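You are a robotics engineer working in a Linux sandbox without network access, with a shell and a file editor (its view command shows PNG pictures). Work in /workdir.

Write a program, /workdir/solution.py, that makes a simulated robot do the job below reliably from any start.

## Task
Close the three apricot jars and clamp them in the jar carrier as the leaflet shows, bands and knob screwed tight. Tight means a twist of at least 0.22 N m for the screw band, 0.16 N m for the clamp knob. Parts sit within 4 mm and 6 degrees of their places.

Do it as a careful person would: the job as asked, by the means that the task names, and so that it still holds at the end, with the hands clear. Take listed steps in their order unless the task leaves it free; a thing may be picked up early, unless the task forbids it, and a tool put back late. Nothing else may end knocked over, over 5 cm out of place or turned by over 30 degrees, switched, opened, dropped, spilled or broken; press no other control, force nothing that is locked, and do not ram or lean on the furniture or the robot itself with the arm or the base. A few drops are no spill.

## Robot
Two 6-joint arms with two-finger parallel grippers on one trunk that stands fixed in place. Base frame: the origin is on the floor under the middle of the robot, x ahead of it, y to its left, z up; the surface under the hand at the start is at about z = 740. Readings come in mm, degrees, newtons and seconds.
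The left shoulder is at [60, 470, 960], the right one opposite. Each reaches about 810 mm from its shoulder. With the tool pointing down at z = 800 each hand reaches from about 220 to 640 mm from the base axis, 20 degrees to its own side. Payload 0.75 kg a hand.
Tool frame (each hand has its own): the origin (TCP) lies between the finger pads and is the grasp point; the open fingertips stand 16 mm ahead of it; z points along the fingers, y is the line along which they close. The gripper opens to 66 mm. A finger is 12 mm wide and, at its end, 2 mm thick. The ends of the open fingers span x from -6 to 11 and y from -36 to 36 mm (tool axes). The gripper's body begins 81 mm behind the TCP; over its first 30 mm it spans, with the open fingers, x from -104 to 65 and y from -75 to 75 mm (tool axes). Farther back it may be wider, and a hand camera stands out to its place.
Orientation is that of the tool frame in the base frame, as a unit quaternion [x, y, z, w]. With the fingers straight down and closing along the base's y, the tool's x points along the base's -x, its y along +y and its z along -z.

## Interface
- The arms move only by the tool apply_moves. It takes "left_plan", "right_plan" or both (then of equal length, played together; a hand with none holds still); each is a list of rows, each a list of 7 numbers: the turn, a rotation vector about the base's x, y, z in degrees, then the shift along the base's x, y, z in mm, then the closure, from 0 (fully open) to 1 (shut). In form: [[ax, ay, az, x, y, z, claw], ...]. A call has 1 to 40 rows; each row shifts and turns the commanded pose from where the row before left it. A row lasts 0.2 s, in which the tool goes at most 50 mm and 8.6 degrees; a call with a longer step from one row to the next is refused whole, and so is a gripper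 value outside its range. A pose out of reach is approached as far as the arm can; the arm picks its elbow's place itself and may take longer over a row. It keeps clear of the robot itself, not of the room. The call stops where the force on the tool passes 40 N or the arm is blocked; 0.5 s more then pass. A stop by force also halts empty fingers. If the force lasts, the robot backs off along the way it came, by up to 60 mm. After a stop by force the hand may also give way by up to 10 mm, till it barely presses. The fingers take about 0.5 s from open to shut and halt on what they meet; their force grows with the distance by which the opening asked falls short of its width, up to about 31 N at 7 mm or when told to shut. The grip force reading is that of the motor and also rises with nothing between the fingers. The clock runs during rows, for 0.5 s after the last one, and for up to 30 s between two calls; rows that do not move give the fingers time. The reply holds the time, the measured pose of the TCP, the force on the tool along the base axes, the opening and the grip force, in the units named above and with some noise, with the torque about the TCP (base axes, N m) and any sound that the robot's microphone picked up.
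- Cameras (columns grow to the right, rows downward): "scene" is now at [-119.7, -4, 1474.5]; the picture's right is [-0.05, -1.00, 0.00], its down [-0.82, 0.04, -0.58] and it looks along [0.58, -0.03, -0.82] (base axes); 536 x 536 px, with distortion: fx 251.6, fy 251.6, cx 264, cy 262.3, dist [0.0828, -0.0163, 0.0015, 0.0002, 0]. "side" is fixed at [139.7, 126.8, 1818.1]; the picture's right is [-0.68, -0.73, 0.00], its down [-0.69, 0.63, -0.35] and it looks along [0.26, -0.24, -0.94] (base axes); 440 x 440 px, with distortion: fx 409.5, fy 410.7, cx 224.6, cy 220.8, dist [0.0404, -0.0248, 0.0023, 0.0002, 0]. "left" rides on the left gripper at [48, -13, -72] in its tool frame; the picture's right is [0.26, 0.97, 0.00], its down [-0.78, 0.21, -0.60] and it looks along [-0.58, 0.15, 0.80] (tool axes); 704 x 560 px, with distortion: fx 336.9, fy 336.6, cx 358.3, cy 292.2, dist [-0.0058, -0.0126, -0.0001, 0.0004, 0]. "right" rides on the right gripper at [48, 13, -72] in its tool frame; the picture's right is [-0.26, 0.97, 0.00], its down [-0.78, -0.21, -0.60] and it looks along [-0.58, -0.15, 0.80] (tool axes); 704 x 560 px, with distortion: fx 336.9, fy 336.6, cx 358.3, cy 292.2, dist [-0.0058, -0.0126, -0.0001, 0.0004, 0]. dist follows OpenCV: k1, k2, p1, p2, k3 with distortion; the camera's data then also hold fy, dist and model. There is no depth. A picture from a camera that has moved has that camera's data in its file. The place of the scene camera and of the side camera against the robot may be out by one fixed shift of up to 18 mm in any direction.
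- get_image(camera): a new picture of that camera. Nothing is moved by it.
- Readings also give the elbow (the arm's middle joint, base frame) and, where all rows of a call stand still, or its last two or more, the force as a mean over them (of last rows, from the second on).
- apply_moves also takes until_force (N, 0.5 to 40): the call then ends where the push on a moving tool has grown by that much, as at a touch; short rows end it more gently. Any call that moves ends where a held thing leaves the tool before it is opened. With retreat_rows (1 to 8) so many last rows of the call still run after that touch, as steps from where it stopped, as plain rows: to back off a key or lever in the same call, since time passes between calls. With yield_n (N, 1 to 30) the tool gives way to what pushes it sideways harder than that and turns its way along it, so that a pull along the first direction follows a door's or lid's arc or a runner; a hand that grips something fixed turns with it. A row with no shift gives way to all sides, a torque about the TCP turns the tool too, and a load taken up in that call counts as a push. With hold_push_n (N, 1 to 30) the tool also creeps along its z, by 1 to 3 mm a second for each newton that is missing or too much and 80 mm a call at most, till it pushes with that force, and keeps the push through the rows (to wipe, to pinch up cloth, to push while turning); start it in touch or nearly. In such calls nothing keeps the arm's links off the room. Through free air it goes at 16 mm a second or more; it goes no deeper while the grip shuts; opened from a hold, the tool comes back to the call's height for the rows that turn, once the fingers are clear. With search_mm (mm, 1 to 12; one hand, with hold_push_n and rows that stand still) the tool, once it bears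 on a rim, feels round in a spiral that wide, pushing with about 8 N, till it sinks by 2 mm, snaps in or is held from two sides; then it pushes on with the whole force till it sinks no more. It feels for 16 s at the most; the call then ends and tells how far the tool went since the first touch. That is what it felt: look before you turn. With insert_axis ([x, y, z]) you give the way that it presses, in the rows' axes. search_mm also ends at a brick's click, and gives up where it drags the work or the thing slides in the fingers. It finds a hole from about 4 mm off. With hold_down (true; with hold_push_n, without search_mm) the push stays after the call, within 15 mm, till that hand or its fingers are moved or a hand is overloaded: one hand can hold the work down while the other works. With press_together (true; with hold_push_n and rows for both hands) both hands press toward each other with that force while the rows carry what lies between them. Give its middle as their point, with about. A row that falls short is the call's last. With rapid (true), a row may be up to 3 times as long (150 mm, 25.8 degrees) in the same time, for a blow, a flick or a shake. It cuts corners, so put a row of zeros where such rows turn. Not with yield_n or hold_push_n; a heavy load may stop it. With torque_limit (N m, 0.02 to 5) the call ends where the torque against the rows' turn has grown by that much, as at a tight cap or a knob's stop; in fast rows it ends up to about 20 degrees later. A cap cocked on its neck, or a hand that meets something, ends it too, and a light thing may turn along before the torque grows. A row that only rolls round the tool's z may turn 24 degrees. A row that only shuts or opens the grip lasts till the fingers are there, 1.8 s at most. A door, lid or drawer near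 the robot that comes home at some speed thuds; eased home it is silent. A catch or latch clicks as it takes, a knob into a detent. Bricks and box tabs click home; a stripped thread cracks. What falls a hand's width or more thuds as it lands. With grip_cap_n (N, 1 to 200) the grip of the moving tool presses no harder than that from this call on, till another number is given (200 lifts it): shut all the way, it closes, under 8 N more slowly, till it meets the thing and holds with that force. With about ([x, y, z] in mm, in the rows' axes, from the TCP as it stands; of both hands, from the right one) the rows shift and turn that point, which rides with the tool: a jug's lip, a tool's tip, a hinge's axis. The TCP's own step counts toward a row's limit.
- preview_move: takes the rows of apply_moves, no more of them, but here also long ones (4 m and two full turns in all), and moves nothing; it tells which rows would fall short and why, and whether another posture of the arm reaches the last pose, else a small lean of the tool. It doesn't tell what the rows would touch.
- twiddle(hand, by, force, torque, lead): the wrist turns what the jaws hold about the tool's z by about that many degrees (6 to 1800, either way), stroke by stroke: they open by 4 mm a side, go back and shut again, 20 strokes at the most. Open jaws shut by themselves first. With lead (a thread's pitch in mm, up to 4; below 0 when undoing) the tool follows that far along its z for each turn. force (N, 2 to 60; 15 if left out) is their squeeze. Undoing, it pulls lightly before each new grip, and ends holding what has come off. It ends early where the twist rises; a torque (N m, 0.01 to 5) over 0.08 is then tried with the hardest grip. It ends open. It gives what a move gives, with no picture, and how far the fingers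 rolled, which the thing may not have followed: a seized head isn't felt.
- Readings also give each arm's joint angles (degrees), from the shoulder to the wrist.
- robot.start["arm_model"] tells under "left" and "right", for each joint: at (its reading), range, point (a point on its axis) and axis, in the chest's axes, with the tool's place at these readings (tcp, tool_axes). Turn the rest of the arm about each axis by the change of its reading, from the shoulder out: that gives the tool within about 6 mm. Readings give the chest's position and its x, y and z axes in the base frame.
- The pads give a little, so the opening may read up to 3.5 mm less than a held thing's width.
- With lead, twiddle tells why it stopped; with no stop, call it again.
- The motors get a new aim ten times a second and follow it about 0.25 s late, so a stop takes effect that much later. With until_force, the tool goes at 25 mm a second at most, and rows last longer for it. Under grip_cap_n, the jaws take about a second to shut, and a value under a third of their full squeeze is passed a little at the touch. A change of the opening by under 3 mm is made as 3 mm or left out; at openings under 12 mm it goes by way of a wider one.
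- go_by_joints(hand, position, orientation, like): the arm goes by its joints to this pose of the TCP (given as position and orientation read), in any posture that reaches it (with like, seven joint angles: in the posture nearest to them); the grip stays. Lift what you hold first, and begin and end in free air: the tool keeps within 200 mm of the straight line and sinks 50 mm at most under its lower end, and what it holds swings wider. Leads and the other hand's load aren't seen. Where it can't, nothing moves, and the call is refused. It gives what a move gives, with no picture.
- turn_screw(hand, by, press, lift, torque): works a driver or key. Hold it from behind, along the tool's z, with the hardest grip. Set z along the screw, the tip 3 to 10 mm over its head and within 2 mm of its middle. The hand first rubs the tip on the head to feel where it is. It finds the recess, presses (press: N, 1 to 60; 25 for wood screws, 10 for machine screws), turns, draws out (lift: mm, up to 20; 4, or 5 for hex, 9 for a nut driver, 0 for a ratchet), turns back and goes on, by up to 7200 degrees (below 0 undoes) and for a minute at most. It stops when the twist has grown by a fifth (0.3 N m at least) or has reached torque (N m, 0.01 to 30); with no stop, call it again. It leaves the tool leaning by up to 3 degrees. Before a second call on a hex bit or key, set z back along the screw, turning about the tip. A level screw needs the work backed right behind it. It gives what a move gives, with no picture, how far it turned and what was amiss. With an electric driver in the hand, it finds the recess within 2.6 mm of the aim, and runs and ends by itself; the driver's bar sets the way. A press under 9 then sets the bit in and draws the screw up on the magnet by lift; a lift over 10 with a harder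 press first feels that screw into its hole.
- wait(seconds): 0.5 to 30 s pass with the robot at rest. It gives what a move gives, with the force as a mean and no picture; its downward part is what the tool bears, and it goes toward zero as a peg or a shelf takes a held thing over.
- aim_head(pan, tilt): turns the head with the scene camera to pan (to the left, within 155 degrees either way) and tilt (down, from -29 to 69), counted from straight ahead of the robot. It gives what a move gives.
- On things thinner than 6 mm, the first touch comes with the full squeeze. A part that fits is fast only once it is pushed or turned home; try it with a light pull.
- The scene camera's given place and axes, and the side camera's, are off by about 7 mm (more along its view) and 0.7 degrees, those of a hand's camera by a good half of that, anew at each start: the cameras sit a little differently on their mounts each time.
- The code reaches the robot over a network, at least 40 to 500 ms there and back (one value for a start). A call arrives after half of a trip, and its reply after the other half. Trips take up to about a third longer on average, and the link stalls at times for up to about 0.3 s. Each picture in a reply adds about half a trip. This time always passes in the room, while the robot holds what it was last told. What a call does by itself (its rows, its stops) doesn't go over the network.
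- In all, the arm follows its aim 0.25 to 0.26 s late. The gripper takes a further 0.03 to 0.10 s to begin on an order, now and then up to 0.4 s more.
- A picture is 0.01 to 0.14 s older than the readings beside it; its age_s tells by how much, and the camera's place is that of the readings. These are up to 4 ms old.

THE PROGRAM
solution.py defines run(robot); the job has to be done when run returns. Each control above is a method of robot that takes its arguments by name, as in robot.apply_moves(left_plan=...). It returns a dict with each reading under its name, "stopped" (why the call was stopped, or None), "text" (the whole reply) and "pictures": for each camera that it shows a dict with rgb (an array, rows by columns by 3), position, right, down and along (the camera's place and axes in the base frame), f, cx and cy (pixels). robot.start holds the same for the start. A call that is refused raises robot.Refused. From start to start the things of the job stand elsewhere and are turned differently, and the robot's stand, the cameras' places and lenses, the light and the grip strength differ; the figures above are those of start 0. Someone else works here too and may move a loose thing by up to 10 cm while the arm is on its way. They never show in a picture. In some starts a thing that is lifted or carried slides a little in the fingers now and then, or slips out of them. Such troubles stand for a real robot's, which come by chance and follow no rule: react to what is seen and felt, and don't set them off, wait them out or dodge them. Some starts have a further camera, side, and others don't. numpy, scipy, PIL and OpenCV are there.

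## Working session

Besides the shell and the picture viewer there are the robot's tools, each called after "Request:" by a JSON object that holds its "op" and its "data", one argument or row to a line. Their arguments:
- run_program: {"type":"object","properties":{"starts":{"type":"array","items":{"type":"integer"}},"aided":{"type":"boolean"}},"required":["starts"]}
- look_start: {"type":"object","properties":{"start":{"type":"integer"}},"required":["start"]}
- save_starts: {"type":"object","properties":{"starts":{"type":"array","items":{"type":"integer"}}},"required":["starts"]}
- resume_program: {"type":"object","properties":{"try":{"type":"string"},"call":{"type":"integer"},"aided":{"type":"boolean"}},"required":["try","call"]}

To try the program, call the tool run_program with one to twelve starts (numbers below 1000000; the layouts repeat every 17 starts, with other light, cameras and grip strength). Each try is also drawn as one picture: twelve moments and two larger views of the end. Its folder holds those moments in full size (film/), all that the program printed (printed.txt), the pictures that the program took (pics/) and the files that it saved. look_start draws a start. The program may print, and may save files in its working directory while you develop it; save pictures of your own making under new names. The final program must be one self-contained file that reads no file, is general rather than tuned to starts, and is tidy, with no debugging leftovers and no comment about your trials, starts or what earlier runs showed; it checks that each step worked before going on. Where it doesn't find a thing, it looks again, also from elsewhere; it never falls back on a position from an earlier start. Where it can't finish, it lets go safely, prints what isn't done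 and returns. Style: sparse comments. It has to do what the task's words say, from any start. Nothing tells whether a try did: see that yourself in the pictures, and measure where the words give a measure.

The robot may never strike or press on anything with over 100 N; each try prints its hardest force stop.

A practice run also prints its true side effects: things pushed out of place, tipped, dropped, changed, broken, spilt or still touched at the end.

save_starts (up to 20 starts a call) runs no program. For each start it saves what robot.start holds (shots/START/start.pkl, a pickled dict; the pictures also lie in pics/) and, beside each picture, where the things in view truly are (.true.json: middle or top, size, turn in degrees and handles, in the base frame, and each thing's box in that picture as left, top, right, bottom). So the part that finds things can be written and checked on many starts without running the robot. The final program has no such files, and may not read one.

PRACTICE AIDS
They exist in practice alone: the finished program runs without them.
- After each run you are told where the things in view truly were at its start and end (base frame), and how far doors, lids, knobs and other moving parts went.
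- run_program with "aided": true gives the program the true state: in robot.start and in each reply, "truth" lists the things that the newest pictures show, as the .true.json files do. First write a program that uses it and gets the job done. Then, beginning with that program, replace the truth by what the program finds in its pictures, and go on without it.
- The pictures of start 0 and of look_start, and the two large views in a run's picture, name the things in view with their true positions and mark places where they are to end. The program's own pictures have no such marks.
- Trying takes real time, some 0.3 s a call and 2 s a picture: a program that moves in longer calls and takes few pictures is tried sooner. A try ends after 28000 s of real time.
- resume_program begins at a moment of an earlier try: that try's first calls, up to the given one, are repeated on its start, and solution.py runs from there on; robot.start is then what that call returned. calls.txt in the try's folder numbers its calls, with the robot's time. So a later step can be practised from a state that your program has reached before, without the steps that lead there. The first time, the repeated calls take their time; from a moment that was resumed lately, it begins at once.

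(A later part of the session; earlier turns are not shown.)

```bash
cd /workdir; cat src/f_job.py
```

```text
STATION = np.array([304., 0, TABLE])    # both arms reach all wells here
HOLDS = (('left', -115), ('left', -98), ('right', 98))    # for each well, the hand that holds its jar and its heading
KEEP_FREE = [(STATION, 103)] + [(STATION + well - back * heading(way), 30)
                                for well, (_, way) in zip(WELLS, HOLDS) for back in (90, 125, 160)]
SURVEY = [(250, 520, 1040, 15, 0), (450, 520, 1030, 10, 0), (580, 460, 1020, 0, 15),
          (560, 200, 1020, -15, 15), (420, 190, 1030, -15, 0), (255, 160, 1040, -10, 0)]    # x, y, z, yaw, lean

# How far over its seat a part comes to rest when it is set on, and how much higher it first meets the rim.
RESTS = {'jar': (0, 16), 'lid': (0, 6), 'band': (6, 11), 'star': (0, 24), 'knob': (6.5, 1.5)}
FEELS = [np.zeros(3), *(1.5 * heading(np.array([0., 180, 60, 240, 120, 300]))), *(3 * heading(np.arange(0., 360, 45)))]
Thread = namedtuple('Thread', 'pitch stroke most needed aim')
THREADS = {'band': Thread(4, 112, 1100, .22, .35), 'knob': Thread(1.25, 272, 3000, .16, .29)}

# Spreads of a guess: sideways and up in mm, tilt and yaw in degrees.
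ON_TABLE, IN_HAND, IN_PLACE = (5, 2, 0, 4), (3, 3, 3, 3), (2.5, 2.5, 2, 3)


class Job:
    def __init__(self, robot):
        self.link = Link(robot)
        self.hands = {side: Hand(self.link, side) for side in HANDS}
        self.things = []       # what stands on the table, apart from the carrier
        self.carrier = None    # its frame, with x toward the first well
        self.fitted = []       # (kind, well)
        self.sightings = []
        self.holder = None

    # Looking

    def use(self, hand):
        for other in self.hands.values():
            if other is not hand and other is not self.holder:
                other.park()
        return hand

    def survey(self):
        views = []
        for hand in self.hands.values():
            side = np.sign(self.use(hand).arm.shoulder[1])
            for x, y, z, yaw, lean in SURVEY:
                hand.travel(pose(downward(side * yaw, lean), [x, side * y, z]))
                views.append(hand.look())
        return views

    def note(self, view, hidden=()):
        """Adds what the view shows to what is known."""
        for thing in spot(view, [Thing('carrier', self.carrier), *hidden]):
            self.things = [other for other in self.things if gap(other.frame, thing.frame) > 25] + [thing]

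    def take_stock(self):
        views = self.survey()
        self.place_carrier(find_carrier(views))
        if not self.sightings:
            self.calibrate()
        self.things = []
        for view in views:
            self.note(self.hands[view.side].placed(view))

    def place_carrier(self, frame):
        if frame is None:
            raise Trouble('the carrier is not where it was')
        near = yaw_of(self.carrier) if self.fitted else 0
        self.carrier = upright([*frame[:2, 3], TABLE], near + wrap(yaw_of(frame) - near, 120))

    def calibrate(self):
        """Both hands look at the dots in the wells from many sides."""
        group, middle = [], self.carrier[:3, 3]
        for hand in self.hands.values():
            self.use(hand).rise()
            for goal in viewpoints(hand.arm, middle):
                hand.move(goal)
                view = hand.look()
                if found := match_dots(view, middle):
                    group.append((view, *found))
        if len(group) < 5:
            raise Trouble('the wells of the carrier were not seen')
        arms = {side: hand.arm for side, hand in self.hands.items()}
        frame, miss = calibrate(arms, self.sightings + [group])
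        if miss > 2:
            raise Trouble('the carrier moved while it was measured')
        self.sightings.append(group)
        self.place_carrier(frame)

    def seat(self, kind, well):
        place = np.zeros(3) if well is None else WELLS[well]
        return self.carrier @ pose(place=place + UP * SEAT[kind])

    def yaw_over(self, hand, well):
        """Over a well, the fingers stand clear of the post."""
        straight = bearing(self.carrier[:3, 3] - hand.arm.shoulder)
        return straight if well is None else straight + wrap(yaw_of(self.carrier) + 120 * well - straight, 180)

    def inspect(self, hand, well):
        """A view from over the well or the post, which also brings the carrier's pose up to date."""
        self.use(hand).grip(66)
        foot = self.seat('jar', well)[:3, 3]
        hand.travel(pose(downward(self.yaw_over(hand, well)), [*foot[:2], carry_height()]))
        view = hand.look()
        self.place_carrier(measure_carrier(view, self.carrier, self.fitted))
        return view

    def check_grip(self, hand, view):
        kind, grip = hand.load
        frame = measure(view, kind, view.tool @ grip, IN_HAND, held=True) if kind != 'carrier' else view.tool @ grip
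        if frame is None or abs(hand.width - SHAPES[kind].width) > 3.5:
            raise Trouble(f'the {kind} is not held as it should be')
        hand.load = Thing(kind, np.linalg.inv(view.tool) @ frame)
        return hand.load.frame

    # Handling things on the table

    def around(self, thing):
        """All that stands in the way of a hand that goes for the thing."""
        others = [other for other in self.things if thing.kind != other.kind or gap(other.frame, thing.frame) > 25]
        if thing.kind != 'carrier':
            others += [Thing('carrier', self.carrier)]
            others += [Thing(kind, self.seat(kind, well)) for kind, well in self.fitted]
        return others

    def plan(self, thing):
        hands = [hand for hand in self.hands.values() if hand is not self.holder]
        grasp = best_grasp(hands, thing, self.around(thing))
        if grasp.room < 3 and grasp.blocker is not None and any(grasp.blocker is other for other in self.things):
            blocker = grasp.blocker
            way = [(thing.frame[:3, 3] - back * heading(grasp.yaw), 80) for back in (0, 80, 160)]
            self.shift(blocker, best_grasp(hands, blocker, self.around(blocker)), way)
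            grasp = best_grasp(hands, thing, self.around(thing))
        return grasp

    def pick(self, thing, grasp):
        kind, shape, hand = thing.kind, SHAPES[thing.kind], self.use(grasp.hand)
        hover = hover_pose(kind, grasp_pose(kind, thing.frame[:3, 3], grasp.yaw, grasp.lean))
        hand.grip(shape.opening)
        hand.travel(hand.highest(hover, carry_height()))
        self.note(hand.look())
        points = gripper(shape.opening)
        if clearance(apply(hover, points), self.around(thing))[0] < 2:
            raise Trouble(f'there is no room over the {kind}')
        hand.move(hover, speed=20.)
        view = hand.look()
        frame = measure_carrier(view, thing.frame, self.fitted) if kind == 'carrier' else measure(view, kind, thing.frame, ON_TABLE)
        if frame is None:
            raise Trouble(f'the {kind} is not where it was')
        goal = grasp_pose(kind, frame[:3, 3], grasp.yaw, grasp.lean)
        if clearance(apply(goal, points), self.around(thing))[0] < 0:
            raise Trouble(f'there is no room around the {kind}')
        above = shifted(goal, UP * (shape.height - shape.grip + 23))
        hand.move(above, speed=12.)
        hand.settle(above, 1.2, 2.5, 1.5)
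        hand.move(goal, speed=6.)
        hand.settle(goal, 1., 1.2, 1.)
        grip = np.linalg.inv(hand.tool) @ frame
        if abs(hand.grip() - shape.width) > 3:
            hand.release(shape.opening)
            raise Trouble(f'the fingers missed the {kind}')
        grip[1, 3] = 0
        hand.load = Thing(kind, grip)
        self.things = [other for other in self.things if gap(other.frame, frame) > 25]
        hand.rise()
        self.check_grip(hand, hand.look())

    def set_down(self, hand, foot, yaw, lean):
        kind, grip = hand.load
        hand.travel(holding_pose(grip, foot + 22 * UP, yaw, lean))
        grip = self.check_grip(hand, hand.look())
        goal = holding_pose(grip, foot - 3 * UP, yaw, lean)
        hand.move(shifted(goal, 12 * UP), speed=8.)
        hand.settle(shifted(goal, 12 * UP), 1.5, 3, 1.)
        if hand.lower(goal) > 9:
            raise Trouble(f'something is under the {kind}')
        frame = upright([*(hand.tool @ grip)[:2, 3], TABLE], yaw_of(hand.tool @ grip))
        hand.release(SHAPES[kind].opening)
        hand.rise()
        return frame

    def put_aside(self, hand, avoid=()):
        kind, grip = hand.load
        lean = tilt_of(np.diag([1, 1, -1, 1]) @ grip)
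        for _ in range(3):
            thing = Thing(kind, hand.tool @ grip)
            others = self.around(Thing(kind, pose(place=hand.arm.shoulder)))
            foot = free_spot(hand, thing, lean, others, [*KEEP_FREE, *avoid])
            yaw = bearing(foot - hand.arm.shoulder)
            hand.travel(hand.highest(holding_pose(grip, foot + 25 * heading(yaw), yaw, lean), carry_height(kind)))
            view = hand.look()
            self.note(view, [Thing(kind, view.tool @ grip)])
            if not in_zones(foot, SHAPES[kind].radius + 12, [(other.frame[:3, 3], SHAPES[other.kind].radius) for other in self.things]):
                self.things.append(Thing(kind, self.set_down(hand, foot, yaw, lean)))
                return self.things[-1]
        raise Trouble(f'there is no room to set the {kind} down')

    def shift(self, thing, grasp, avoid=()):
        self.pick(thing, grasp)
        return self.put_aside(grasp.hand, avoid)

    def clear(self, zones):
        while found := [thing for thing in self.things if in_zones(thing.frame[:3, 3], SHAPES[thing.kind].radius, zones)]:
            thing = max(found, key=lambda thing: SHAPES[thing.kind].height)
            self.shift(thing, self.plan(thing))

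    def fetch(self, kind):
        """The handiest thing of a kind, brought to where a hand can take it from straight above."""
        found = [thing for thing in self.things if thing.kind == kind]
        if not found:
            raise Trouble(f'no {kind} was found')
        thing = min(found, key=lambda thing: min(flat(thing.frame[:3, 3] - hand.arm.shoulder) for hand in self.hands.values()))
        grasp = self.plan(thing)
        if grasp.lean:
            thing = self.shift(thing, grasp)
            grasp = best_grasp([grasp.hand], thing, self.around(thing), [0])
        return thing, grasp

    def station_carrier(self):
        """Brings the carrier to where both hands reach its wells, with one well straight ahead."""
        for _ in range(4):
            slack = 2 if self.fitted else 1
            if flat(self.carrier[:3, 3] - STATION) < 6 * slack and abs(yaw_of(self.carrier)) < 5 * slack:
                return
            self.clear(KEEP_FREE[:1])
            carrier = Thing('carrier', self.carrier)
            grasp = self.plan(carrier)
            straight = bearing(STATION - grasp.hand.arm.shoulder)
            if not grasp.lean:
                grasp = grasp._replace(yaw=bearing(self.carrier[:3, 3] - grasp.hand.arm.shoulder))
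            self.pick(carrier, grasp)
            yaw = straight if grasp.lean else straight + wrap(grasp.yaw - yaw_of(self.carrier) - straight, 120)
            self.place_carrier(self.set_down(grasp.hand, STATION, yaw, grasp.lean))
            self.inspect(grasp.hand, None)
        raise Trouble('the carrier could not be brought within reach of both hands')

    # Putting together

    def is_seated(self, view, kind, well, over=0):
        seat = shifted(self.seat(kind, well), UP * over)
        frame = measure(view, kind, seat, IN_PLACE)
        if frame is None or gap(frame, seat) > 4 or abs(frame[2, 3] - seat[2, 3]) > 3.2 or tilt_of(frame) > 5:
            return None
        return frame if kind != 'star' or abs(wrap(yaw_of(frame) - yaw_of(seat), 120)) < 4 else None

    def target(self, view, kind, well):
        """Where the foot of the part comes to rest."""
        foot = self.seat(kind, well)[:3, 3] + UP * RESTS[kind][0]
        if kind == 'band':
            lid = self.is_seated(view, 'lid', well)
            if lid is None:
                raise Trouble('a lid is not on its jar')
            foot[:2] = lid[:2, 3]
        return foot

    def offer(self, hand, well, foot):
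        """Brings the part in the hand over its place; gives the tool's pose with the part set on."""
        kind, grip = hand.load
        yaw = self.yaw_over(hand, well)
        for height in (45, 8):
            if kind == 'star':
                yaw += wrap(yaw_of(self.carrier) - yaw_of(holding_pose(grip, foot, yaw) @ grip), 120)
            elif kind == 'knob':
                yaw = self.yaw_over(hand, well) + THREADS[kind].stroke / 2
            goal = holding_pose(grip, foot + UP * (RESTS[kind][1] + height), yaw)
            if height > 10:
                hand.travel(hand.highest(goal, carry_height(kind)))
                if measure_carrier(hand.look(), self.carrier, self.fitted, hand.load) is None:
                    raise Trouble('the carrier is not where it was')
            hand.move(goal, speed=12.)
            grip = self.check_grip(hand, hand.look())
        if kind == 'star':
            yaw += wrap(yaw_of(self.carrier) - yaw_of(holding_pose(grip, foot, yaw) @ grip), 120)
        return holding_pose(grip, foot, yaw)

    def set_on(self, hand, goal):
        kind = hand.load.kind
        depth = RESTS[kind][1]
        for offset in FEELS:
            aim = shifted(goal, offset)
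            hand.settle(shifted(aim, UP * (depth + 4)))
            height = hand.lower(aim)
            for _ in range(3):
                if kind != 'lid' and 2.5 < height < depth + 3:
                    hand.wiggle()
                    height = hand.lower(aim)
            if height < (depth + 2 if kind == 'lid' else 3.5) and (kind != 'knob' or self.start_thread(hand)):
                return
        raise Trouble(f'the {kind} did not go on')

    def fit(self, kind, well=None):
        self.station_carrier()
        thing, grasp = self.fetch(kind)
        hand = grasp.hand
        foot = self.target(self.inspect(hand, well), kind, well)
        self.pick(thing, grasp)
        self.set_on(hand, self.offer(hand, well, foot))
        hand.release(min(SHAPES[kind].opening, SHAPES[kind].width + 12))
        hand.rise()
        self.fitted.append((kind, well))
        if self.is_seated(self.inspect(hand, well), kind, well, RESTS[kind][0]) is None:
            raise Trouble(f'the {kind} does not sit in its place')

    def hold_jar(self, well):
        side, way = HOLDS[well]
        hand, forward = self.use(self.hands[side]), heading(way + yaw_of(self.carrier))
        goal = pose(downward(bearing(forward), 84), self.seat('jar', well)[:3, 3] + 57 * UP - 6 * forward)
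        hand.grip(66)
        hand.park()
        hand.jump(shifted(goal, 140 * UP - 70 * forward), 60 * np.sign(hand.arm.shoulder[1]) * np.eye(6)[3])
        self.holder = hand
        hand.move(shifted(goal, 15 * UP - 70 * forward), shifted(goal, -45 * forward), speed=15.)
        hand.settle(shifted(goal, -45 * forward), 1, 2, 1.5)
        hand.move(goal, speed=8.)
        hand.settle(goal, 1, 2, 1.5)
        if abs(hand.grip() - SHAPES['jar'].width) > 3:
            raise Trouble('the fingers missed the jar')
        hand.send([hand.bearing_down(0)])
        return self.hands[HANDS[1 - HANDS.index(side)]]

    def free_jar(self):
        hand, self.holder = self.holder, None
        hand.release(66)
        back = shifted(hand.tool, -70 * heading(bearing(hand.tool[:3, 2])))
        hand.move(shifted(back, 15 * UP), raised(back, TABLE + 215), speed=15.)
        hand.park()

    def stroke(self, hand, thread, running):
        """Turns clockwise under a light push; tells how far, and the twist beyond that of the free thread."""
        first = hand.angles[5]
        try:
            hand.roll(thread.stroke, hand.bearing_down(3), step=7.5, torque_limit=.18)
        except Stopped:
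            for _ in range(3):
                hand.roll(1, hand.command, rest=2)
        twist, log_ = hand.twist - np.median(running), []
        for _ in range(20):
            log_.append(round(twist, 2))
            if not .14 < twist < thread.aim:
                break
            hand.roll(1.2, hand.command, rest=2)
            twist = hand.twist - np.median(running)
        if twist <= .14:
            running.append(hand.twist)
        log('stroke', round(hand.angles[5] - first), *log_)
        return hand.angles[5] - first, twist

    def start_thread(self, hand):
        """Turns the knob and tries it with a light pull."""
        done, _ = self.stroke(hand, THREADS['knob'], [.05])
        height = hand.tool[2, 3]
        hand.send([hand.bearing_down(-4)], rest=2)
        rise = hand.tool[2, 3] - height
        log('pull', done, rise)
        if rise < 2.2:
            return True
        hand.move(shifted(hand.tool, 5 * UP), speed=8.)
        hand.roll(-done, hand.command)
        return False

    def tighten(self, kind, well=None):
        self.station_carrier()
        self.clear(KEEP_FREE)
        shape, thread = SHAPES[kind], THREADS[kind]
        held = 1 if well is None else well
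        self.inspect(self.hands[HOLDS[held][0]], None)
        hand = self.hold_jar(held)
        frame = measure(self.inspect(hand, well), kind, shifted(self.seat(kind, well), 4 * UP), IN_PLACE)
        if frame is None:
            raise Trouble(f'the {kind} is not in its place')
        middle = self.yaw_over(hand, well)
        goal = grasp_pose(kind, frame[:3, 3], middle + thread.stroke / 2, 0)
        opening, running, turned, twist = shape.width + 10, [.05], 0, 0
        hand.travel(shifted(goal, 28 * UP))
        hand.settle(shifted(goal, 28 * UP), 1, 2, 1)
        while twist < thread.needed + .04:
            if turned > thread.most:
                raise Trouble(f'the {kind} does not get tight')
            hand.settle(goal, .8, 1.5, 1)
            if abs(hand.grip() - shape.width) > 3:
                raise Trouble(f'the fingers missed the {kind}')
            done, twist = self.stroke(hand, thread, running)
            hand.release(opening)
            turned += done
            if twist < thread.needed + .04:
                hand.roll(-done, hand.bearing_down(0))
                goal[2, 3] = max(goal[2, 3] - thread.pitch * done / 360, TABLE + SEAT[kind] + shape.grip)
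        hand.rise()
        hand.park()
        self.free_jar()
        if self.is_seated(self.inspect(hand, well), kind, well) is None:
            raise Trouble(f'the {kind} is tight but not down in its place')

    def let_go(self):
        for hand in self.hands.values():
            if hand is not self.holder and not hand.parked:
                if hand.load and abs(hand.width - SHAPES[hand.load.kind].width) < 5:
                    self.put_aside(hand)
                hand.release(min(hand.width + 12, 66))
                hand.park()
        if self.holder:
            self.free_jar()

    def prepare(self):
        if self.carrier is None:
            self.take_stock()
        self.station_carrier()
        self.calibrate()

    def steps(self):
        yield 'setting up the carrier', self.prepare, ()
        for kind in ('jar', 'lid', 'band'):
            for well in range(3):
                yield f'setting on {kind} {well + 1}', self.fit, (kind, well)
        for well in range(3):
            yield f'tightening band {well + 1}', self.tighten, ('band', well)
        yield 'setting on the star', self.fit, ('star',)
        yield 'setting on the knob', self.fit, ('knob',)
        yield 'tightening the knob', self.tighten, ('knob',)


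def run(robot):
    job = Job(robot)
    steps, failures, lost = list(job.steps()), 0, False
    while steps and failures < 4:
        name, step, arguments = steps[0]
        try:
            if lost:
                job.let_go()
                job.take_stock()
            mark(job, name)
            step(*arguments)
            steps, failures, lost = steps[1:], 0, False
        except Trouble as trouble:
            print(f'{name}: {trouble}')
            log(f'TROUBLE {name}: {trouble}')
            failures, lost = failures + 1, True
    job.let_go()
    print('Not done: ' + ', '.join(name for name, _, _ in steps) if steps else 'The jars are closed and clamped.')
```

```bash
cd /workdir; cat src/c_dots.py src/d_sight.py src/e_plan.py
```

```text
WELLS = WELL_OFFSET * heading(np.array([0., 120, 240]))
DOTS = np.vstack([well + np.vstack([np.zeros(3), 10 * heading(np.arange(30., 360, 60)),
                                    20 * heading(np.arange(0., 360, 30))]) for well in WELLS])


def dark_spots(view):
    grey = cv2.GaussianBlur(view.rgb.astype(np.float32).mean(2), (0, 0), .7)
    around = cv2.morphologyEx(grey, cv2.MORPH_CLOSE, cv2.getStructuringElement(cv2.MORPH_ELLIPSE, (17, 17)))
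    depth = (around - grey) / (around + 8)
    weight = np.maximum(depth - np.maximum(.15, .55 * cv2.dilate(depth, np.ones((7, 7)))), 0)
    count, labels, stats, _ = cv2.connectedComponentsWithStats((weight > 0).astype(np.uint8), connectivity=4)
    width, height, area = stats[:, 2:].T
    round_ones = np.flatnonzero((area >= 4) & (area < 250) & (area > .45 * width * height)
                                & (np.maximum(width, height) < 3 * np.minimum(width, height)))
    return np.array(ndimage.center_of_mass(weight, labels, round_ones)).reshape(-1, 2)[:, ::-1]


def match_dots(view, middle):
    """The dots in the floors of the wells: their numbers and pixels, and the carrier's pose as this view gives it."""
    pixels = dark_spots(view)
    if len(pixels) < 25:
        return None
    spots = view.on_plane(pixels, TABLE + SEAT['jar'])[:, :2]
    near = flat(spots - middle[:2]) < 150
    pixels, spots = pixels[near], spots[near]
    gaps = flat(spots[:, None] - spots)
    votes = 2 * (np.abs(gaps - 10) < 1.5).sum(1) + (np.abs(gaps - 20) < 2).sum(1) - 2 * (np.abs(gaps - 16) < 2).sum(1)
    centres = spots[np.argsort(-votes)[:8]] @ [1, 1j]
    model, tree, best = DOTS[:, :2] @ [1, 1j], cKDTree(spots), []
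    for first in centres:
        for second in centres:
            scale = (second - first) / (model[19] - model[0])
            if not .85 < abs(scale) < 1.15:
                continue
            guess = first + scale * (model - model[0])
            guess = np.c_[guess.real, guess.imag]
            for slack in (3.5, 2.5, 1.):
                apart, nearest = tree.query(guess)
                found = np.flatnonzero(apart < slack)
                warp = cv2.findHomography(DOTS[found, :2], spots[nearest[found]])[0] if len(found) >= 20 else None
                if warp is None:
                    break
                guess = cv2.perspectiveTransform(DOTS[None, :, :2], warp)[0]
            else:
                if len(found) > len(best) and np.bincount(found // 19, minlength=3).min() >= 3:
                    best, seen, wells = found, pixels[nearest[found]], guess[::19]
    if len(best) < 28:
        return None
    return best, seen, upright([*wells.mean(0), TABLE], bearing(wells[0] - wells.mean(0)))


ERROR_SPREAD = np.array([1, .4, .4, 2.5, 1.5, 1.5, .6, .6, .6, 4, 4, 4.])


def calibrate(arms, sightings):
    """Fits the arms' errors and the carrier's poses to all dots seen; sightings are grouped by where it stood."""
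    def misses(x):
        errors = dict(zip(HANDS, x[:24].reshape(2, 12)))
        result = [x[:24] / np.tile(ERROR_SPREAD, 2)]
        for group, (px, py, yaw) in zip(sightings, x[24:].reshape(-1, 3)):
            for view, numbers, pixels, seen in group:
                frame = upright([px, py, TABLE + SEAT['jar']], yaw + 120 * round((yaw_of(seen) - yaw) / 120))
                camera = arms[view.side].camera(view.angles, view.read, errors[view.side])
                result.append((view.project(apply(frame, DOTS[numbers]), camera) - pixels).ravel() / .6)
        return np.concatenate(result)

    stands = [[*group[0][3][:2, 3], yaw_of(group[0][3])] for group in sightings]
    first = np.r_[arms['left'].error, arms['right'].error, np.ravel(stands)]
    fit = least_squares(misses, first, loss='soft_l1', f_scale=2., x_scale='jac', max_nfev=30)
    arms['left'].error, arms['right'].error = fit.x[:24].reshape(2, 12)
    return upright([*fit.x[-3:-1], TABLE], fit.x[-1]), .6 * np.sqrt(np.mean(fit.fun[24:] ** 2))


BASE = 172, 838    # the front and the top of the robot's base


def finger(opening, depths):
    """The corners of a finger's sections at these places along the tool's z."""
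    back, front, inner, outer = (np.interp(depths, [-75, -55, -45, -20, 0, 16], sizes) for sizes in (
        [-24, -25, -31, -19, -10, -6], [19, 22, 29, 18, 12, 11], [8, 6, 5, 3, 1, 0], [27, 27, 27, 19, 10, 3]))
    return np.array([np.c_[x, opening / 2 + y, depths] for x in (back, 0 * back, front) for y in (inner, outer)])


def hull_mask(view, hulls, margin):
    mask = np.zeros(view.rgb.shape[:2], np.uint8)
    for points in hulls:
        hull = cv2.convexHull(view.project(points).round().astype(np.int32))
        cv2.fillConvexPoly(mask, hull, 1)
        cv2.polylines(mask, [hull], True, 1, 2 * margin + 1)
    return mask > 0


def finger_mask(view, margin):
    sections = [finger(view.width, np.array(span)).reshape(-1, 3) for span in ([16., 0], [0., -20], [-20., -45], [-45., -62])]
    return hull_mask(view, [apply(view.tool, points * [1, side, 1]) for points in sections for side in (1, -1)], margin)


def box(*spans, step=6):
    grids = [np.linspace(low, high, int((high - low) / step) + 2) for low, high in spans]
    return np.stack(np.meshgrid(*grids), -1).reshape(-1, 3)


def gripper(opening):
    """Points of the fingers, the rail, the cameras and the wrist in the tool's frame."""
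    fingers = finger(opening, np.arange(-74., 17, 6)).reshape(-1, 3)
    return np.vstack([fingers, fingers * [1, -1, 1], box((-24, 19), (-75, 75), (-100, -75), step=12),
                      box((20, 64), (-24, 24), (-93, -71), step=12), box((-117, -38), (-21, 21), (-141, -97), step=16),
                      box((-38, 30), (-37, 37), (-225, -100), step=24)])


def clearance(points, things):
    """The least distance of the points from the robot's base and the things, and the nearest thing."""
    least, nearest = np.maximum(points[:, 0] - BASE[0], points[:, 2] - BASE[1]).min(), None
    for thing in things:
        local = points - thing.frame[:3, 3]
        for radius, height in SHAPES[thing.kind].bodies:
            out, over = flat(local) - radius, local[:, 2] - height
            distance = (np.hypot(np.maximum(out, 0), np.maximum(over, 0)) + np.minimum(np.maximum(out, over), 0)).min()
            if distance < least:
                least, nearest = distance, thing
    return least, nearest


def grasp_pose(kind, foot, yaw, lean):
    axes = downward(yaw, lean)
    low = apply(pose(axes), finger(0, np.array([16.])).reshape(-1, 3))[:, 2].min()
    place = foot + UP * (SHAPES[kind].grip - 8) - 8 * axes[:, 2]
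    return raised(pose(axes, place), foot[2] + SHAPES[kind].grip - 17 - low if kind != 'jar' else 0)


def hover_pose(kind, grasp):
    shape = SHAPES[kind]
    return shifted(grasp, grasp[:3, 2] * max(shape.height - shape.grip + 38, 48) / grasp[2, 2])


def holding_pose(grip, foot, yaw, lean=0.):
    """The tool's pose that stands a thing, held with this grip, upright on its foot."""
    axes = downward(yaw, lean)
    axes = turn(np.degrees(np.cross(axes @ grip[:3, 2], UP))) @ axes
    return pose(axes, foot - axes @ grip[:3, 3])


Grasp = namedtuple('Grasp', 'score room blocker hand yaw lean')


def grasp_options(hand, thing, others, leans):
    arm, foot, points = hand.arm, thing.frame[:3, 3], gripper(SHAPES[thing.kind].opening)
    for lean in leans:
        for swing in (0, -20, 20, -40, 40) if lean else range(-135, 136, 15):
            yaw = bearing(foot - arm.shoulder) + swing
            grasp = grasp_pose(thing.kind, foot, yaw, lean)
            stops = [grasp, hover_pose(thing.kind, grasp), raised(grasp, carry_height(thing.kind))]
            if all(arm.reaches(stop) and abs(arm.solve(stop)[3]) < 70 for stop in stops):
                room, blocker = clearance(np.vstack([apply(stop, points) for stop in stops[:2]]), others)
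                cost = abs(swing) * (.1 if lean else .015) + lean * .05 + 4 * (lean > 0) + arm.stretch(grasp) / 200
                yield Grasp(min(room, 14) - cost, room, blocker, hand, yaw, lean)


def best_grasp(hands, thing, others, leans=(0, 15, 25, 35, 42, 48, 52)):
    options = [option for hand in hands for option in grasp_options(hand, thing, others, leans)]
    if not options:
        raise Trouble(f'the {thing.kind} is out of reach')
    return max(options, key=lambda option: option.score)


def free_spot(hand, thing, lean, others, avoid):
    """A place on the table where the thing can be set down and taken again from straight above."""
    shape, shoulder, best = SHAPES[thing.kind], hand.arm.shoulder, (-np.inf, None)
    points = gripper(shape.opening)
    for spot in box((270, 600), (-520, 520), (TABLE, TABLE), step=25)[::2]:
        grasp = grasp_pose(thing.kind, spot, bearing(spot - shoulder), lean)
        if not 300 < flat(spot - shoulder) < 525 or in_zones(spot, shape.radius + 15, avoid) or not hand.arm.reaches(grasp):
            continue
        room = min([flat(other.frame[:3, 3] - spot) - SHAPES[other.kind].radius - shape.radius for other in others] + [70])
        score = min(room, 3 * clearance(apply(grasp, points), others)[0]) - flat(spot - thing.frame[:3, 3]) / 25
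        if room > 15 and score > best[0]:
            best = score, spot
    if best[0] < 0:
        raise Trouble(f'there is no room to set the {thing.kind} down')
    return best[1]


def in_zones(place, radius, zones):
    return any(flat(place - middle) < radius + size for middle, size in zones)


def viewpoints(arm, middle, count=7):
    """Poses that show the place from several sides and distances, with the wrist turned differently."""
    dice = np.random.default_rng(1)
    for roll in np.linspace(-80, 80, count):
        for _ in range(300):
            yaw, lean, side, spin, ahead, beside, distance = dice.uniform(
                [-15, -25, -12, -20, -.58, -.1, 240], [15, 25, 12, 20, -.2, .1, 330])
            axes = downward(bearing(middle - arm.shoulder) + yaw, lean) @ turn([side, 0, 0]) @ turn(UP * (roll + spin))
            sight = axes @ [ahead, beside, .8] / np.linalg.norm([ahead, beside, .8])
            goal = pose(axes, middle - distance * sight - axes @ arm.mount[:3, 3])
            if goal[2, 3] > carry_height() - 10 and goal[0, 3] > BASE[0] + 50 and sight[2] < -.65 and arm.reaches(goal):
                yield goal
                break
```

```bash
cd /workdir; cat dev/log.py dev/stub.py dev/d.py; ls runs/035_start1 | head -40; wc runs/035_start*/out.txt
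```

```text
import pickle, traceback, sys, time
np.set_printoptions(precision=1, suppress=True, linewidth=200)
OUT = open('out.txt', 'w'); SH = open('shots.pkl', 'wb'); G = {'n': 0, 'c': 0}
def log(*a):
    print('%.0f #%d' % (G['link'].state['time_s'], G['n']), *a, file=OUT, flush=True)
def mark(job, name):
    log(name, 'call', G['c'])
    pickle.dump(dict(name=name, things=[tuple(t) for t in job.things], carrier=job.carrier, fitted=job.fitted, start=G['start'],
        hands={s: (h.arm.error, h.claw, h.command, h.sag, h.parked) for s, h in job.hands.items()}), open('state_%d.pkl' % G['c'], 'wb'))
_call = Link.call
def _counted(self, name, **a):
    G['c'] += 1; return _call(self, name, **a)
Link.call = _counted
_settle = Hand.settle
def _logged(self, goal, *a):
    c = G['c']; _settle(self, goal, *a)
    if G['c'] - c >= 12: log('unsettled', self.side[0], traceback.extract_stack()[-2].name, self.miss(goal), 'sag', self.sag)
Hand.settle = _logged
def as_things(truth):
    out = []
    for t in truth or []:
        k = t['name'].split()[-1]
        if k not in SHAPES: continue
        p = np.array(t['centre'], float) - UP * SHAPES[k].height / 2; y = t['yaw'] + 90
        if k == 'star': p = p - 16.1 * heading(y)
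        out.append(Thing(k, upright(p, y)))
    return out
_li = Link.__init__
def _init(self, robot):
    _li(self, robot); G['link'] = self
    if 'RESUME' in globals(): self.state = RESUME['start']
    G['start'] = {k: v for k, v in self.state.items() if k != 'pictures'}
    G['start']['pictures'] = {c: {k: v for k, v in p.items() if k != 'rgb'} for c, p in self.state['pictures'].items()}
_ji = Job.__init__; _steps = Job.steps
def _jinit(self, robot):
    _ji(self, robot); G['job'] = self
    if 'RESUME' in globals():
        self.link.state = robot.start; r = RESUME; G['c'] = r['call']
        self.things = [Thing(*t) for t in r['things']]; self.carrier = r['carrier']; self.fitted = r['fitted']
        for s, h in self.hands.items(): h.arm.error, h.claw, h.command, h.sag, h.parked = r['hands'][s]
def _rest(self):
    S = list(_steps(self))
    return S[[s[0] for s in S].index(RESUME['name']):][:RESUME.get('count', 99)] if 'RESUME' in globals() else S
Job.__init__ = _jinit; Job.steps = _rest
Link.__init__ = _init
def _look(self, camera):
    r = self.robot.get_image(camera=camera); v = View(r['pictures'][camera]); v.truth = r.get('truth'); G['n'] += 1; G['c'] += 1; v.n = G['n']
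    v.tag = '/'.join(f.name for f in traceback.extract_stack()[-5:-2] if f.name not in ('run', '_run', '<module>'))
    return v
Link.look = _look
def record(view, what, *args):
    d = {k: x for k, x in view.__dict__.items() if k in ('read', 'pose', 'tool', 'lens', 'dist', 'side', 'width', 'angles', 'truth', 'n', 'tag')}
    if not hasattr(view, 'saved'): d['png'] = cv2.imencode('.jpg', view.rgb[..., ::-1], [cv2.IMWRITE_JPEG_QUALITY, 97, cv2.IMWRITE_JPEG_SAMPLING_FACTOR, cv2.IMWRITE_JPEG_SAMPLING_FACTOR_444])[1]; view.saved = True
    pickle.dump((what, d, [[tuple(t) for t in a] if isinstance(a, list) else tuple(a) if isinstance(a, Thing) else a for a in args]), SH); SH.flush()
_cal = calibrate
def calibrate(arms, s):
    r = _cal(arms, s); log('cal', [len(g) for g in s], round(r[1], 2), r[0][:2, 3], round(yaw_of(r[0]), 1)); G['err'] = [a.error for a in arms.values()]; return r
_run = run
def run(robot):
    try: _run(robot)
    except Exception: log(traceback.format_exc()[-900:])
    log('end', 'cpu %.0f' % time.process_time())
def _near(view, kind, guess, r):
    c = [t.frame for t in as_things(view.truth) if t.kind == kind and np.linalg.norm((t.frame - guess)[:3, 3]) < r]
    if not c: return None
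    f = c[0]
    y = yaw_of(guess) + (wrap(yaw_of(f) - yaw_of(guess), 120) if kind in ('star', 'carrier') else 0)
    return upright(f[:3, 3], y)
def spot(view, hidden):
    record(view, 'spot', hidden)
    return [t for t in as_things(view.truth) if t.kind != 'carrier' and t.frame[2, 3] < TABLE + 4]
def find_carrier(views):
    return [t.frame for v in views for t in as_things(v.truth) if t.kind == 'carrier'][-1]
def measure(view, kind, guess, spread, held=False):
    record(view, 'measure', kind, guess, spread, held); return _near(view, kind, guess, 15)
def measure_carrier(view, guess, fitted, load=None):
    record(view, 'carrier', guess, fitted, load); return _near(view, 'carrier', guess, 15)
import pickle,json,glob,sys,time
for f in ('a_geom','b_rig','c_dots','d_sight','e_plan'): exec(open(f'/workdir/src/{f}.py').read())
np.set_printoptions(precision=1, suppress=True, linewidth=200)
def V(d): v=View.__new__(View); v.__dict__.update(d); return v
def layout(n):
    T={}
    for f in glob.glob(f'/workdir/shots/{n}/pics/*.true.json'):
        j=json.load(open(f)); j=j if isinstance(j,list) else j['things']
        for t in j: T[(t['name'],tuple(t['centre']))]=t
    return list(T.values())
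def as_things(truth):
    out=[]
    for t in truth:
        k=t['name'].split()[-1]
        if k not in SHAPES: continue
        p=np.array(t['centre'],float)-UP*SHAPES[k].height/2; y=t['yaw']+90
        if k=='star': p=p-16.1*heading(y)
        out.append(Thing(k,upright(p,y)))
    return out
def sheet(ims,cols,sc=1,out='/workdir/tmp/m.png',labels=None):
    ims=[cv2.resize(np.ascontiguousarray(i),None,fx=sc,fy=sc,interpolation=cv2.INTER_AREA if sc<1 else cv2.INTER_LINEAR) for i in ims]
    H=max(i.shape[0] for i in ims);W=max(i.shape[1] for i in ims); o=np.zeros(((len(ims)+cols-1)//cols*H,cols*W,3),np.uint8)
    for k,i in enumerate(ims):
        if i.ndim==2: i=np.dstack([i]*3)
        i=np.ascontiguousarray(np.clip(i,0,255).astype(np.uint8))
        if labels: cv2.putText(i,str(labels[k]),(3,13),0,.45,(255,255,0),1)
        o[k//cols*H:k//cols*H+i.shape[0],k%cols*W:k%cols*W+i.shape[1]]=i
    cv2.imwrite(out,o[...,::-1])
def load(run):
    f=open(glob.glob(f'/workdir/runs/{run:03d}_*/shots.pkl')[0] if isinstance(run,int) else run,'rb'); out=[]; pics={}
    while True:
        try: what,d,args=pickle.load(f)
        except Exception: break
        if 'png' in d: pics[d['n']]=d.pop('png')
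        v=Lazy.__new__(Lazy); v.__dict__.update(d); v.png=pics[d['n']]; out.append((what,v,args))
    return out
class Lazy(View):
    def __getattr__(self,k):
        if k!='rgb': raise AttributeError(k)
        self.rgb=cv2.imdecode(self.png,1)[...,::-1].copy(); return self.rgb
def brief(truth,kinds=None,near=None,r=1e9):
    return '; '.join('%s %d,%d y%d t%d z%d'%(t['name'].split()[-1],*t['centre'][:2],t['yaw'],t['tilt'],t['foot_top_z'][0]) for t in truth or [] if (kinds is None or t['name'].split()[-1] in kinds) and (near is None or flat(np.array(t['centre'][:2])-near[:2])<r))
calls.txt
film
film.png
out.txt
pics
printed.txt
shots.pkl
solution.py
state_0.pkl
state_1057.pkl
state_110.pkl
state_1117.pkl
state_1255.pkl
state_146.pkl
state_1498.pkl
state_1749.pkl
state_1899.pkl
state_1940.pkl
state_2003.pkl
state_209.pkl
state_266.pkl
state_2732.pkl
state_299.pkl
state_3148.pkl
state_334.pkl
state_3564.pkl
state_368.pkl
state_402.pkl
state_472.pkl
state_546.pkl
state_869.pkl
  347  3792 19340 runs/035_start1/out.txt
   46   364  1804 runs/035_start11/out.txt
   23   176  1092 runs/035_start15/out.txt
   21   246  1704 runs/035_start3/out.txt
   21   246  1695 runs/035_start6/out.txt
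   21   247  1696 runs/035_start8/out.txt
  479  5071 27331 total
```

```bash
cd /workdir; cat runs/035_start11/out.txt; echo; cut -c1-140 runs/035_start1/out.txt | head -130
```

```text
0 #0 setting up the carrier call 0
77 #26 cal [10] 0.24 [371.7 -32.9] -150.3
198 #50 cal [10, 14] 0.26 [305.    6.1] -119.6
198 #50 setting on jar 1 call 138
298 #63 setting on jar 2 call 205
356 #71 setting on jar 3 call 244
460 #84 setting on lid 1 call 312
512 #92 setting on lid 2 call 345
603 #105 setting on lid 3 call 405
692 #118 setting on band 1 call 465
742 #126 setting on band 2 call 500
803 #134 setting on band 3 call 538
895 #147 tightening band 1 call 598
939 #149 stroke 111 0.01
954 #149 stroke 112 -0.06
976 #149 stroke 111 0.06
989 #149 stroke 111 0.03
1017 #149 stroke 110 0.15 0.21 0.18 0.23 0.24 0.31 0.34 0.37
1039 #150 tightening band 2 call 669
1088 #152 stroke 112 0.0
1103 #152 stroke 111 0.04
1118 #152 stroke 112 -0.02
1134 #152 stroke 112 0.03
1151 #152 stroke 102 0.07
1177 #152 unsettled r tighten [-0.4  1.6  1.5  0.1  0.1 -0.5] sag [-0.3  0.3 -0.5  0.2  0.9  1.2]
1184 #152 stroke 8 -0.05
1205 #152 stroke 12 0.18 0.23 0.37
1229 #153 tightening band 3 call 767
1273 #155 stroke 111 -0.01
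1292 #155 stroke 111 0.06
1310 #155 stroke 111 -0.02
1324 #155 stroke 111 0.0
1345 #155 stroke 93 -0.04
1370 #155 unsettled l tighten [ 0.9 -2.4  0.5 -0.2  0.  -1.5] sag [-0.2  0.  -0.2  0.1  0.5  1.2]
1377 #155 stroke 4 0.01
1400 #155 unsettled l tighten [-1.4  0.5 -1.7 -0.2 -0.3 -3.3] sag [-0.2 -0.1 -0.4 -0.1  0.7  1.2]
1409 #155 stroke 3 0.15 0.34 0.5
1433 #156 setting on the star call 875
1529 #169 TROUBLE setting on the star: the star does not sit in its place
1564 #181 setting on the star call 966
1564 #181 TROUBLE setting on the star: no star was found
1599 #193 setting on the star call 994
1599 #193 TROUBLE setting on the star: no star was found
1634 #205 setting on the star call 1022
1634 #205 TROUBLE setting on the star: no star was found
1638 #205 end cpu 15

0 #0 setting up the carrier call 0
90 #26 cal [14] 0.19 [379.5  82.7] 29.3
178 #45 cal [14, 14] 0.21 [303.4  -0.6] -120.4
178 #45 setting on jar 1 call 110
242 #53 setting on jar 2 call 146
346 #66 setting on jar 3 call 209
444 #79 setting on lid 1 call 266
499 #87 setting on lid 2 call 299
562 #95 setting on lid 3 call 334
615 #103 setting on band 1 call 368
670 #111 setting on band 2 call 402
791 #124 setting on band 3 call 472
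902 #136 unsettled l set_on [-0.5 -0.9 -0.5  0.1  0.1  0.1] sag [ 0.1  0.3 -0.3 -0.1  0.2  0.1]
921 #137 tightening band 1 call 546
963 #139 stroke 112 0.07
978 #139 stroke 112 -0.06
994 #139 stroke 111 -0.03
1012 #139 stroke 112 0.02
1044 #139 stroke 99 0.1
1072 #139 stroke 4 0.04
1098 #139 unsettled r tighten [-1.6 -0.1 -0.4 -0.2  0.5 -2.1] sag [-0.1  0.  -0.8  0.5  1.2  1.2]
1105 #139 stroke 2 0.08
1131 #139 unsettled r tighten [-1.2  0.4  0.6 -0.3  0.7 -2. ] sag [-0.  -0.2 -0.8  0.4  1.2  1.2]
1138 #139 stroke 4 -0.09
1164 #139 unsettled r tighten [ 1.2  1.2  0.6 -0.3  0.  -3.2] sag [-0.1 -0.3 -0.9  0.6  1.2  1.2]
1171 #139 stroke 6 -0.04
1197 #139 unsettled r tighten [ 0.6  1.6  3.3  0.3  0.1 -3.2] sag [-0.2 -0.5 -0.8  0.7  0.9  1.2]
1204 #139 stroke 3 -0.05
1230 #139 unsettled r tighten [-0.   0.4 -0.5 -0.   0.  -3.4] sag [-0.1 -0.5 -1.   0.7  1.1  1.2]
1237 #139 stroke 8 -0.02
1263 #139 unsettled r tighten [ 0.7  0.   0.7 -0.2 -0.1 -2.3] sag [-0.2 -0.6 -1.2  0.7  1.2  1.2]
1270 #139 stroke 5 -0.0
1296 #139 unsettled r tighten [-0.3 -0.1  0.4 -0.4  0.4 -3.3] sag [-0.2 -0.6 -1.2  0.8  1.2  1.2]
1303 #139 stroke 4 -0.11
1328 #139 unsettled r tighten [-0.1  0.9  1.6  0.1  0.1 -3.7] sag [-0.2 -0.9 -1.1  0.9  1.   1.2]
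1336 #139 stroke 5 -0.05
1361 #139 unsettled r tighten [ 1.5  0.3  0.3 -0.5  0.  -3.6] sag [-0.2 -0.9 -0.9  1.   1.1  1.2]
1369 #139 stroke 10 0.07
1395 #139 unsettled r tighten [-0.1 -0.1  0.3 -0.  -0.1 -2.1] sag [-0.2 -1.1 -1.2  1.1  1.2  1.2]
1402 #139 stroke 3 -0.15
1428 #139 unsettled r tighten [ 0.3 -0.5  0.7 -0.6  0.2 -3.8] sag [-0.2 -1.  -1.2  1.1  1.1  1.2]
1435 #139 stroke 4 -0.02
1460 #139 unsettled r tighten [ 1.5  1.3  3.3  0.1  0.1 -3.3] sag [-0.3 -1.  -1.2  1.2  1.2  1.2]
1470 #139 stroke 6 0.18 0.29 0.4
1494 #140 tightening band 2 call 869
1545 #142 stroke 111 0.04
1562 #142 stroke 111 0.01
1581 #142 stroke 112 -0.01
1597 #142 stroke 111 -0.02
1615 #142 stroke 111 0.12
1631 #142 stroke 5 0.08
1657 #142 unsettled r tighten [-0.3  0.8  1.  -0.   0.3 -1.1] sag [-0.5  0.   0.1  0.  -0.4  1.2]
1664 #142 stroke 4 -0.07
1690 #142 unsettled r tighten [-0.7 -0.5 -0.9  0.3  0.1 -2.6] sag [-0.8 -0.3  0.1  0.2 -0.9  1.2]
1697 #142 stroke 7 -0.1
1722 #142 unsettled r tighten [ 2.4 -2.3 -1.8 -0.4  0.2 -2.9] sag [-1.2 -0.6 -0.2  0.4 -1.   1.2]
1729 #142 stroke 4 0.02
1755 #142 unsettled r tighten [-0.  -1.7 -2.7 -0.2  0.1 -2.9] sag [-1.2 -0.8 -0.5  0.5 -1.   1.2]
1762 #142 stroke 3 -0.1
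1788 #142 TROUBLE tightening band 2: the right hand does not get to its place
1842 #154 tightening band 2 call 1057
1897 #156 stroke 3 -0.11
1923 #156 unsettled r tighten [ 0.4  0.3  0.9 -0.4  0.1 -1.8] sag [-0.4 -0.1 -0.   0.1  0.   1.2]
1934 #156 stroke 9 0.19 0.26 0.48
1959 #157 tightening band 3 call 1117
2008 #159 stroke 111 0.01
2027 #159 stroke 112 0.0
2044 #159 stroke 111 0.02
2063 #159 stroke 112 -0.03
2081 #159 stroke 100 -0.19
2109 #159 unsettled l tighten [-0.1 -1.9  3.8 -0.4 -0.  -2.6] sag [ 0.  -0.1 -0.7  0.2  1.   1.2]
2117 #159 stroke 2 -0.01
2143 #159 unsettled l tighten [-1.1  0.9 -1.1 -0.1  0.2 -0.5] sag [ 0.1 -0.4 -0.6  0.1  0.9  1.2]
2150 #159 stroke 10 -0.18
2176 #159 TROUBLE tightening band 3: the left hand does not get to its place
2229 #171 tightening band 3 call 1255
2280 #173 stroke 3 0.01
2295 #173 stroke 11 -0.14
2320 #173 unsettled l tighten [ 0.1  0.3 -0.5  0.4  0.1 -3.1] sag [ 0.  -0.2  0.   0.   0.2  1.2]
2328 #173 stroke 6 -0.04
2354 #173 unsettled l tighten [ 0.1 -1.9 -0.9 -0.   0.1 -1.2] sag [ 0.  -0.2  0.   0.1  0.5  1.2]
2362 #173 stroke 13 0.05
2388 #173 unsettled l tighten [-0.2  0.5  0.1 -0.4 -0.2 -3.3] sag [ 0.1 -0.5  0.  -0.   0.7  1.2]
2395 #173 stroke 2 0.12
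2420 #173 unsettled l tighten [-0.2  0.9 -1.2  0.2  0.  -2.5] sag [ 0.1 -0.7 -0.1  0.   0.9  1.2]
2428 #173 stroke 13 0.0
2454 #173 unsettled l tighten [-0.2 -1.2 -1.6  0.3  0.3 -2.6] sag [ 0.1 -0.7 -0.1 -0.   1.1  1.2]
2461 #173 stroke 3 0.03
2488 #173 unsettled l tighten [-0.9  0.6 -1.6  0.2 -0.1 -1. ] sag [ 0.1 -1.  -0.1 -0.1  1.1  1.2]
2495 #173 stroke 11 -0.13
2521 #173 unsettled l tighten [ 0.5  0.4 -0.4  0.4 -0.1 -3.9] sag [ 0.1 -1.  -0.2  0.1  1.2  1.2]
2529 #173 stroke 21 0.11
2555 #173 unsettled l tighten [ 1.7 -0.5  3.1  0.  -0.3 -2.2] sag [ 0.1 -1.  -0.4  0.2  1.2  1.2]
2562 #173 stroke 4 -0.12
2587 #173 TROUBLE tightening band 3: the left hand does not get to its place
2640 #185 tightening band 3 call 1498
2689 #187 stroke 4 -0.02
2705 #187 stroke 10 0.01
2730 #187 unsettled l tighten [-0.8  1.2 -1.6 -0.1  0.1 -1.8] sag [-0.1 -0.7  0.4  0.1 -0.6  1.2]
2738 #187 stroke 3 -0.08
2763 #187 unsettled l tighten [ 1.2 -0.3  1.6 -0.3 -0.4 -3.3] sag [-0.  -0.9  0.4  0.1 -0.7  1.2]
2770 #187 stroke 5 0.03
2784 #187 stroke 9 -0.15
2810 #187 unsettled l tighten [-0.5  0.4 -1.7  0.3  0.3 -3.7] sag [-0.1 -1.   0.4  0.2 -0.9  1.2]
2817 #187 stroke 6 -0.01
2830 #187 stroke 8 -0.06
2856 #187 unsettled l tighten [ 1.   0.3  3.3  0.3 -0.1 -3.4] sag [-0.2 -1.1  0.5  0.6 -0.7  1.2]
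2863 #187 stroke 3 0.04
2880 #187 stroke 8 0.03
2906 #187 unsettled l tighten [ 1.2 -1.4  3.  -0.3 -0.3 -3.3] sag [-0.3 -1.2  0.4  1.  -0.3  1.2]
2914 #187 stroke 10 0.13
2939 #187 unsettled l tighten [-0.7 -1.6  2.2 -0.4 -0.2 -1.7] sag [-0.3 -1.2  0.4  1.1 -0.   1.2]
2947 #187 stroke 11 0.1
2973 #187 unsettled l tighten [ 1.5 -1.   3.8  0.1 -0.2 -1.7] sag [-0.3 -1.2  0.2  1.2  0.5  1.2]
2980 #187 stroke 10 0.01
3006 #187 TROUBLE tightening band 3: the left hand does not get to its place
3059 #199 tightening band 3 call 1749
3122 #201 stroke 10 -0.06
3148 #201 unsettled l tighten [ 0.2 -1.5  1.1  0.4  0.2 -1.9] sag [ 0.1  0.3 -0.4 -0.   0.7  1.2]
3156 #201 stroke 2 0.11
3175 #201 stroke 11 -0.1
3200 #201 unsettled l tighten [ 1.7 -2.6 -1.8 -0.2  0.1 -3.8] sag [ 0.2  0.1 -0.4 -0.1  0.9  1.2]
3208 #201 stroke 15 0.07
3234 #201 unsettled l tighten [ 0.4 -0.6  0.7  0.4  0.2 -1.9] sag [ 0.2  0.1 -0.5 -0.1  1.2  1.2]
3242 #201 stroke 5 -0.01
3264 #201 stroke 11 -0.04
3290 #201 unsettled l tighten [-0.4  0.7 -0.9 -0.1  0.1 -3.4] sag [ 0.2 -0.5 -0.7 -0.2  1.2  1.2]
3299 #201 stroke 16 0.27 0.4
3325 #202 setting on the star call 1899
3397 #210 setting on the knob call 1940
```

```bash
cd /workdir; head -12 runs/035_start3/out.txt; head -12 runs/035_start15/out.txt;  ls -la --time-style=full-iso runs/035_start*/out.txt runs/035_start*/film.png runs/035_start*/solution.py runs/034*/film.png; head -5 runs/035_start1/calls.txt | cut -c1-300
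```

```text
0 #0 setting up the carrier call 0
85 #26 cal [11] 0.17 [568.3 -84.8] -109.4
196 #39 TROUBLE setting up the carrier: the right arm was stopped in row 3 (right hand): the force on the tool passed its limit at 40 N (the readings are from after the stop)
199 #39 TROUBLE setting up the carrier: the right arm was stopped in row 3 (right hand): the force on the tool passed its limit at 40 N (the readings are from after the stop)
202 #39 TROUBLE setting up the carrier: the right arm was stopped in row 3 (right hand): the force on the tool passed its limit at 40 N (the readings are from after the stop)
205 #39 TROUBLE setting up the carrier: the right arm was stopped in row 3 (right hand): the force on the tool passed its limit at 40 N (the readings are from after the stop)
208 #39 ^^
  File "solution.py", line 810, in put_aside
    hand.travel(hand.highest(holding_pose(grip, foot + 25 * heading(yaw), yaw, lean), carry_height(kind)))
    ~~~~~~~~~~~^^^^^^^^^^^^^^^^^^^^^^^^^^^^^^^^^^^^^^^^^^^^^^^^^^^^^^^^^^^^^^^^^^^^^^^^^^^^^^^^^^^^^^^^^^^
  File "solution.py", line 385, in travel
    self.move(self.highest(goal, carry_height(self.load and self.load.kind)), goal, speed=25. if self.load else 35.)
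0 #0 setting up the carrier call 0
72 #26 cal [13] 0.17 [522.5  44.2] 114.3
146 #34 TROUBLE setting up the carrier: the left arm was stopped in row 3 (left hand): the force on the tool passed its limit at 40 N (the readings are from after the stop)
146 #34 TROUBLE setting up the carrier: there is no room to set the carrier down
146 #34 TROUBLE setting up the carrier: there is no room to set the carrier down
146 #34 TROUBLE setting up the carrier: there is no room to set the carrier down
146 #34 Traceback (most recent call last):
  File "solution.py", line 1121, in run
    try: _run(robot)
         ~~~~^^^^^^^
  File "solution.py", line 1058, in run
    job.let_go()
-rw-r--r-- 1 agent agent  607479 1970-01-01 00:00:00.000000000 +0000 runs/034_start2/film.png
-rw-r--r-- 1 agent agent  942792 1970-01-01 00:00:00.000000000 +0000 runs/035_start1/film.png
-rw-r--r-- 1 agent agent   19340 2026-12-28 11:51:55.789251018 +0000 runs/035_start1/out.txt
-rw-r--r-- 1 agent agent   52762 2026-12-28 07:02:20.183394070 +0000 runs/035_start1/solution.py
-rw-r--r-- 1 agent agent 1076601 1970-01-01 00:00:00.000000000 +0000 runs/035_start11/film.png
-rw-r--r-- 1 agent agent    1804 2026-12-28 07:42:49.592704747 +0000 runs/035_start11/out.txt
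-rw-r--r-- 1 agent agent   52762 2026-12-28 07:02:20.466388663 +0000 runs/035_start11/solution.py
-rw-r--r-- 1 agent agent  948830 1970-01-01 00:00:00.000000000 +0000 runs/035_start15/film.png
-rw-r--r-- 1 agent agent    1092 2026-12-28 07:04:50.260621439 +0000 runs/035_start15/out.txt
-rw-r--r-- 1 agent agent   52762 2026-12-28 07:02:17.132245162 +0000 runs/035_start15/solution.py
-rw-r--r-- 1 agent agent 1001851 1970-01-01 00:00:00.000000000 +0000 runs/035_start3/film.png
-rw-r--r-- 1 agent agent    1704 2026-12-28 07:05:57.624623901 +0000 runs/035_start3/out.txt
-rw-r--r-- 1 agent agent   52762 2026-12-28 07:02:20.345909691 +0000 runs/035_start3/solution.py
-rw-r--r-- 1 agent agent 1035107 1970-01-01 00:00:00.000000000 +0000 runs/035_start6/film.png
-rw-r--r-- 1 agent agent    1695 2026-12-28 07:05:44.908623437 +0000 runs/035_start6/out.txt
-rw-r--r-- 1 agent agent   52762 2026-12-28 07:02:40.442546653 +0000 runs/035_start6/solution.py
-rw-r--r-- 1 agent agent 1060832 1970-01-01 00:00:00.000000000 +0000 runs/035_start8/film.png
-rw-r--r-- 1 agent agent    1696 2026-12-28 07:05:10.408622176 +0000 runs/035_start8/out.txt
-rw-r--r-- 1 agent agent   52762 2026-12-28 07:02:36.660393768 +0000 runs/035_start8/solution.py
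1 1.7 s go_by_joints
2 5.3 s apply_moves
3 5.6 s get_image
4 8.3 s apply_moves
5 8.6 s get_image
```

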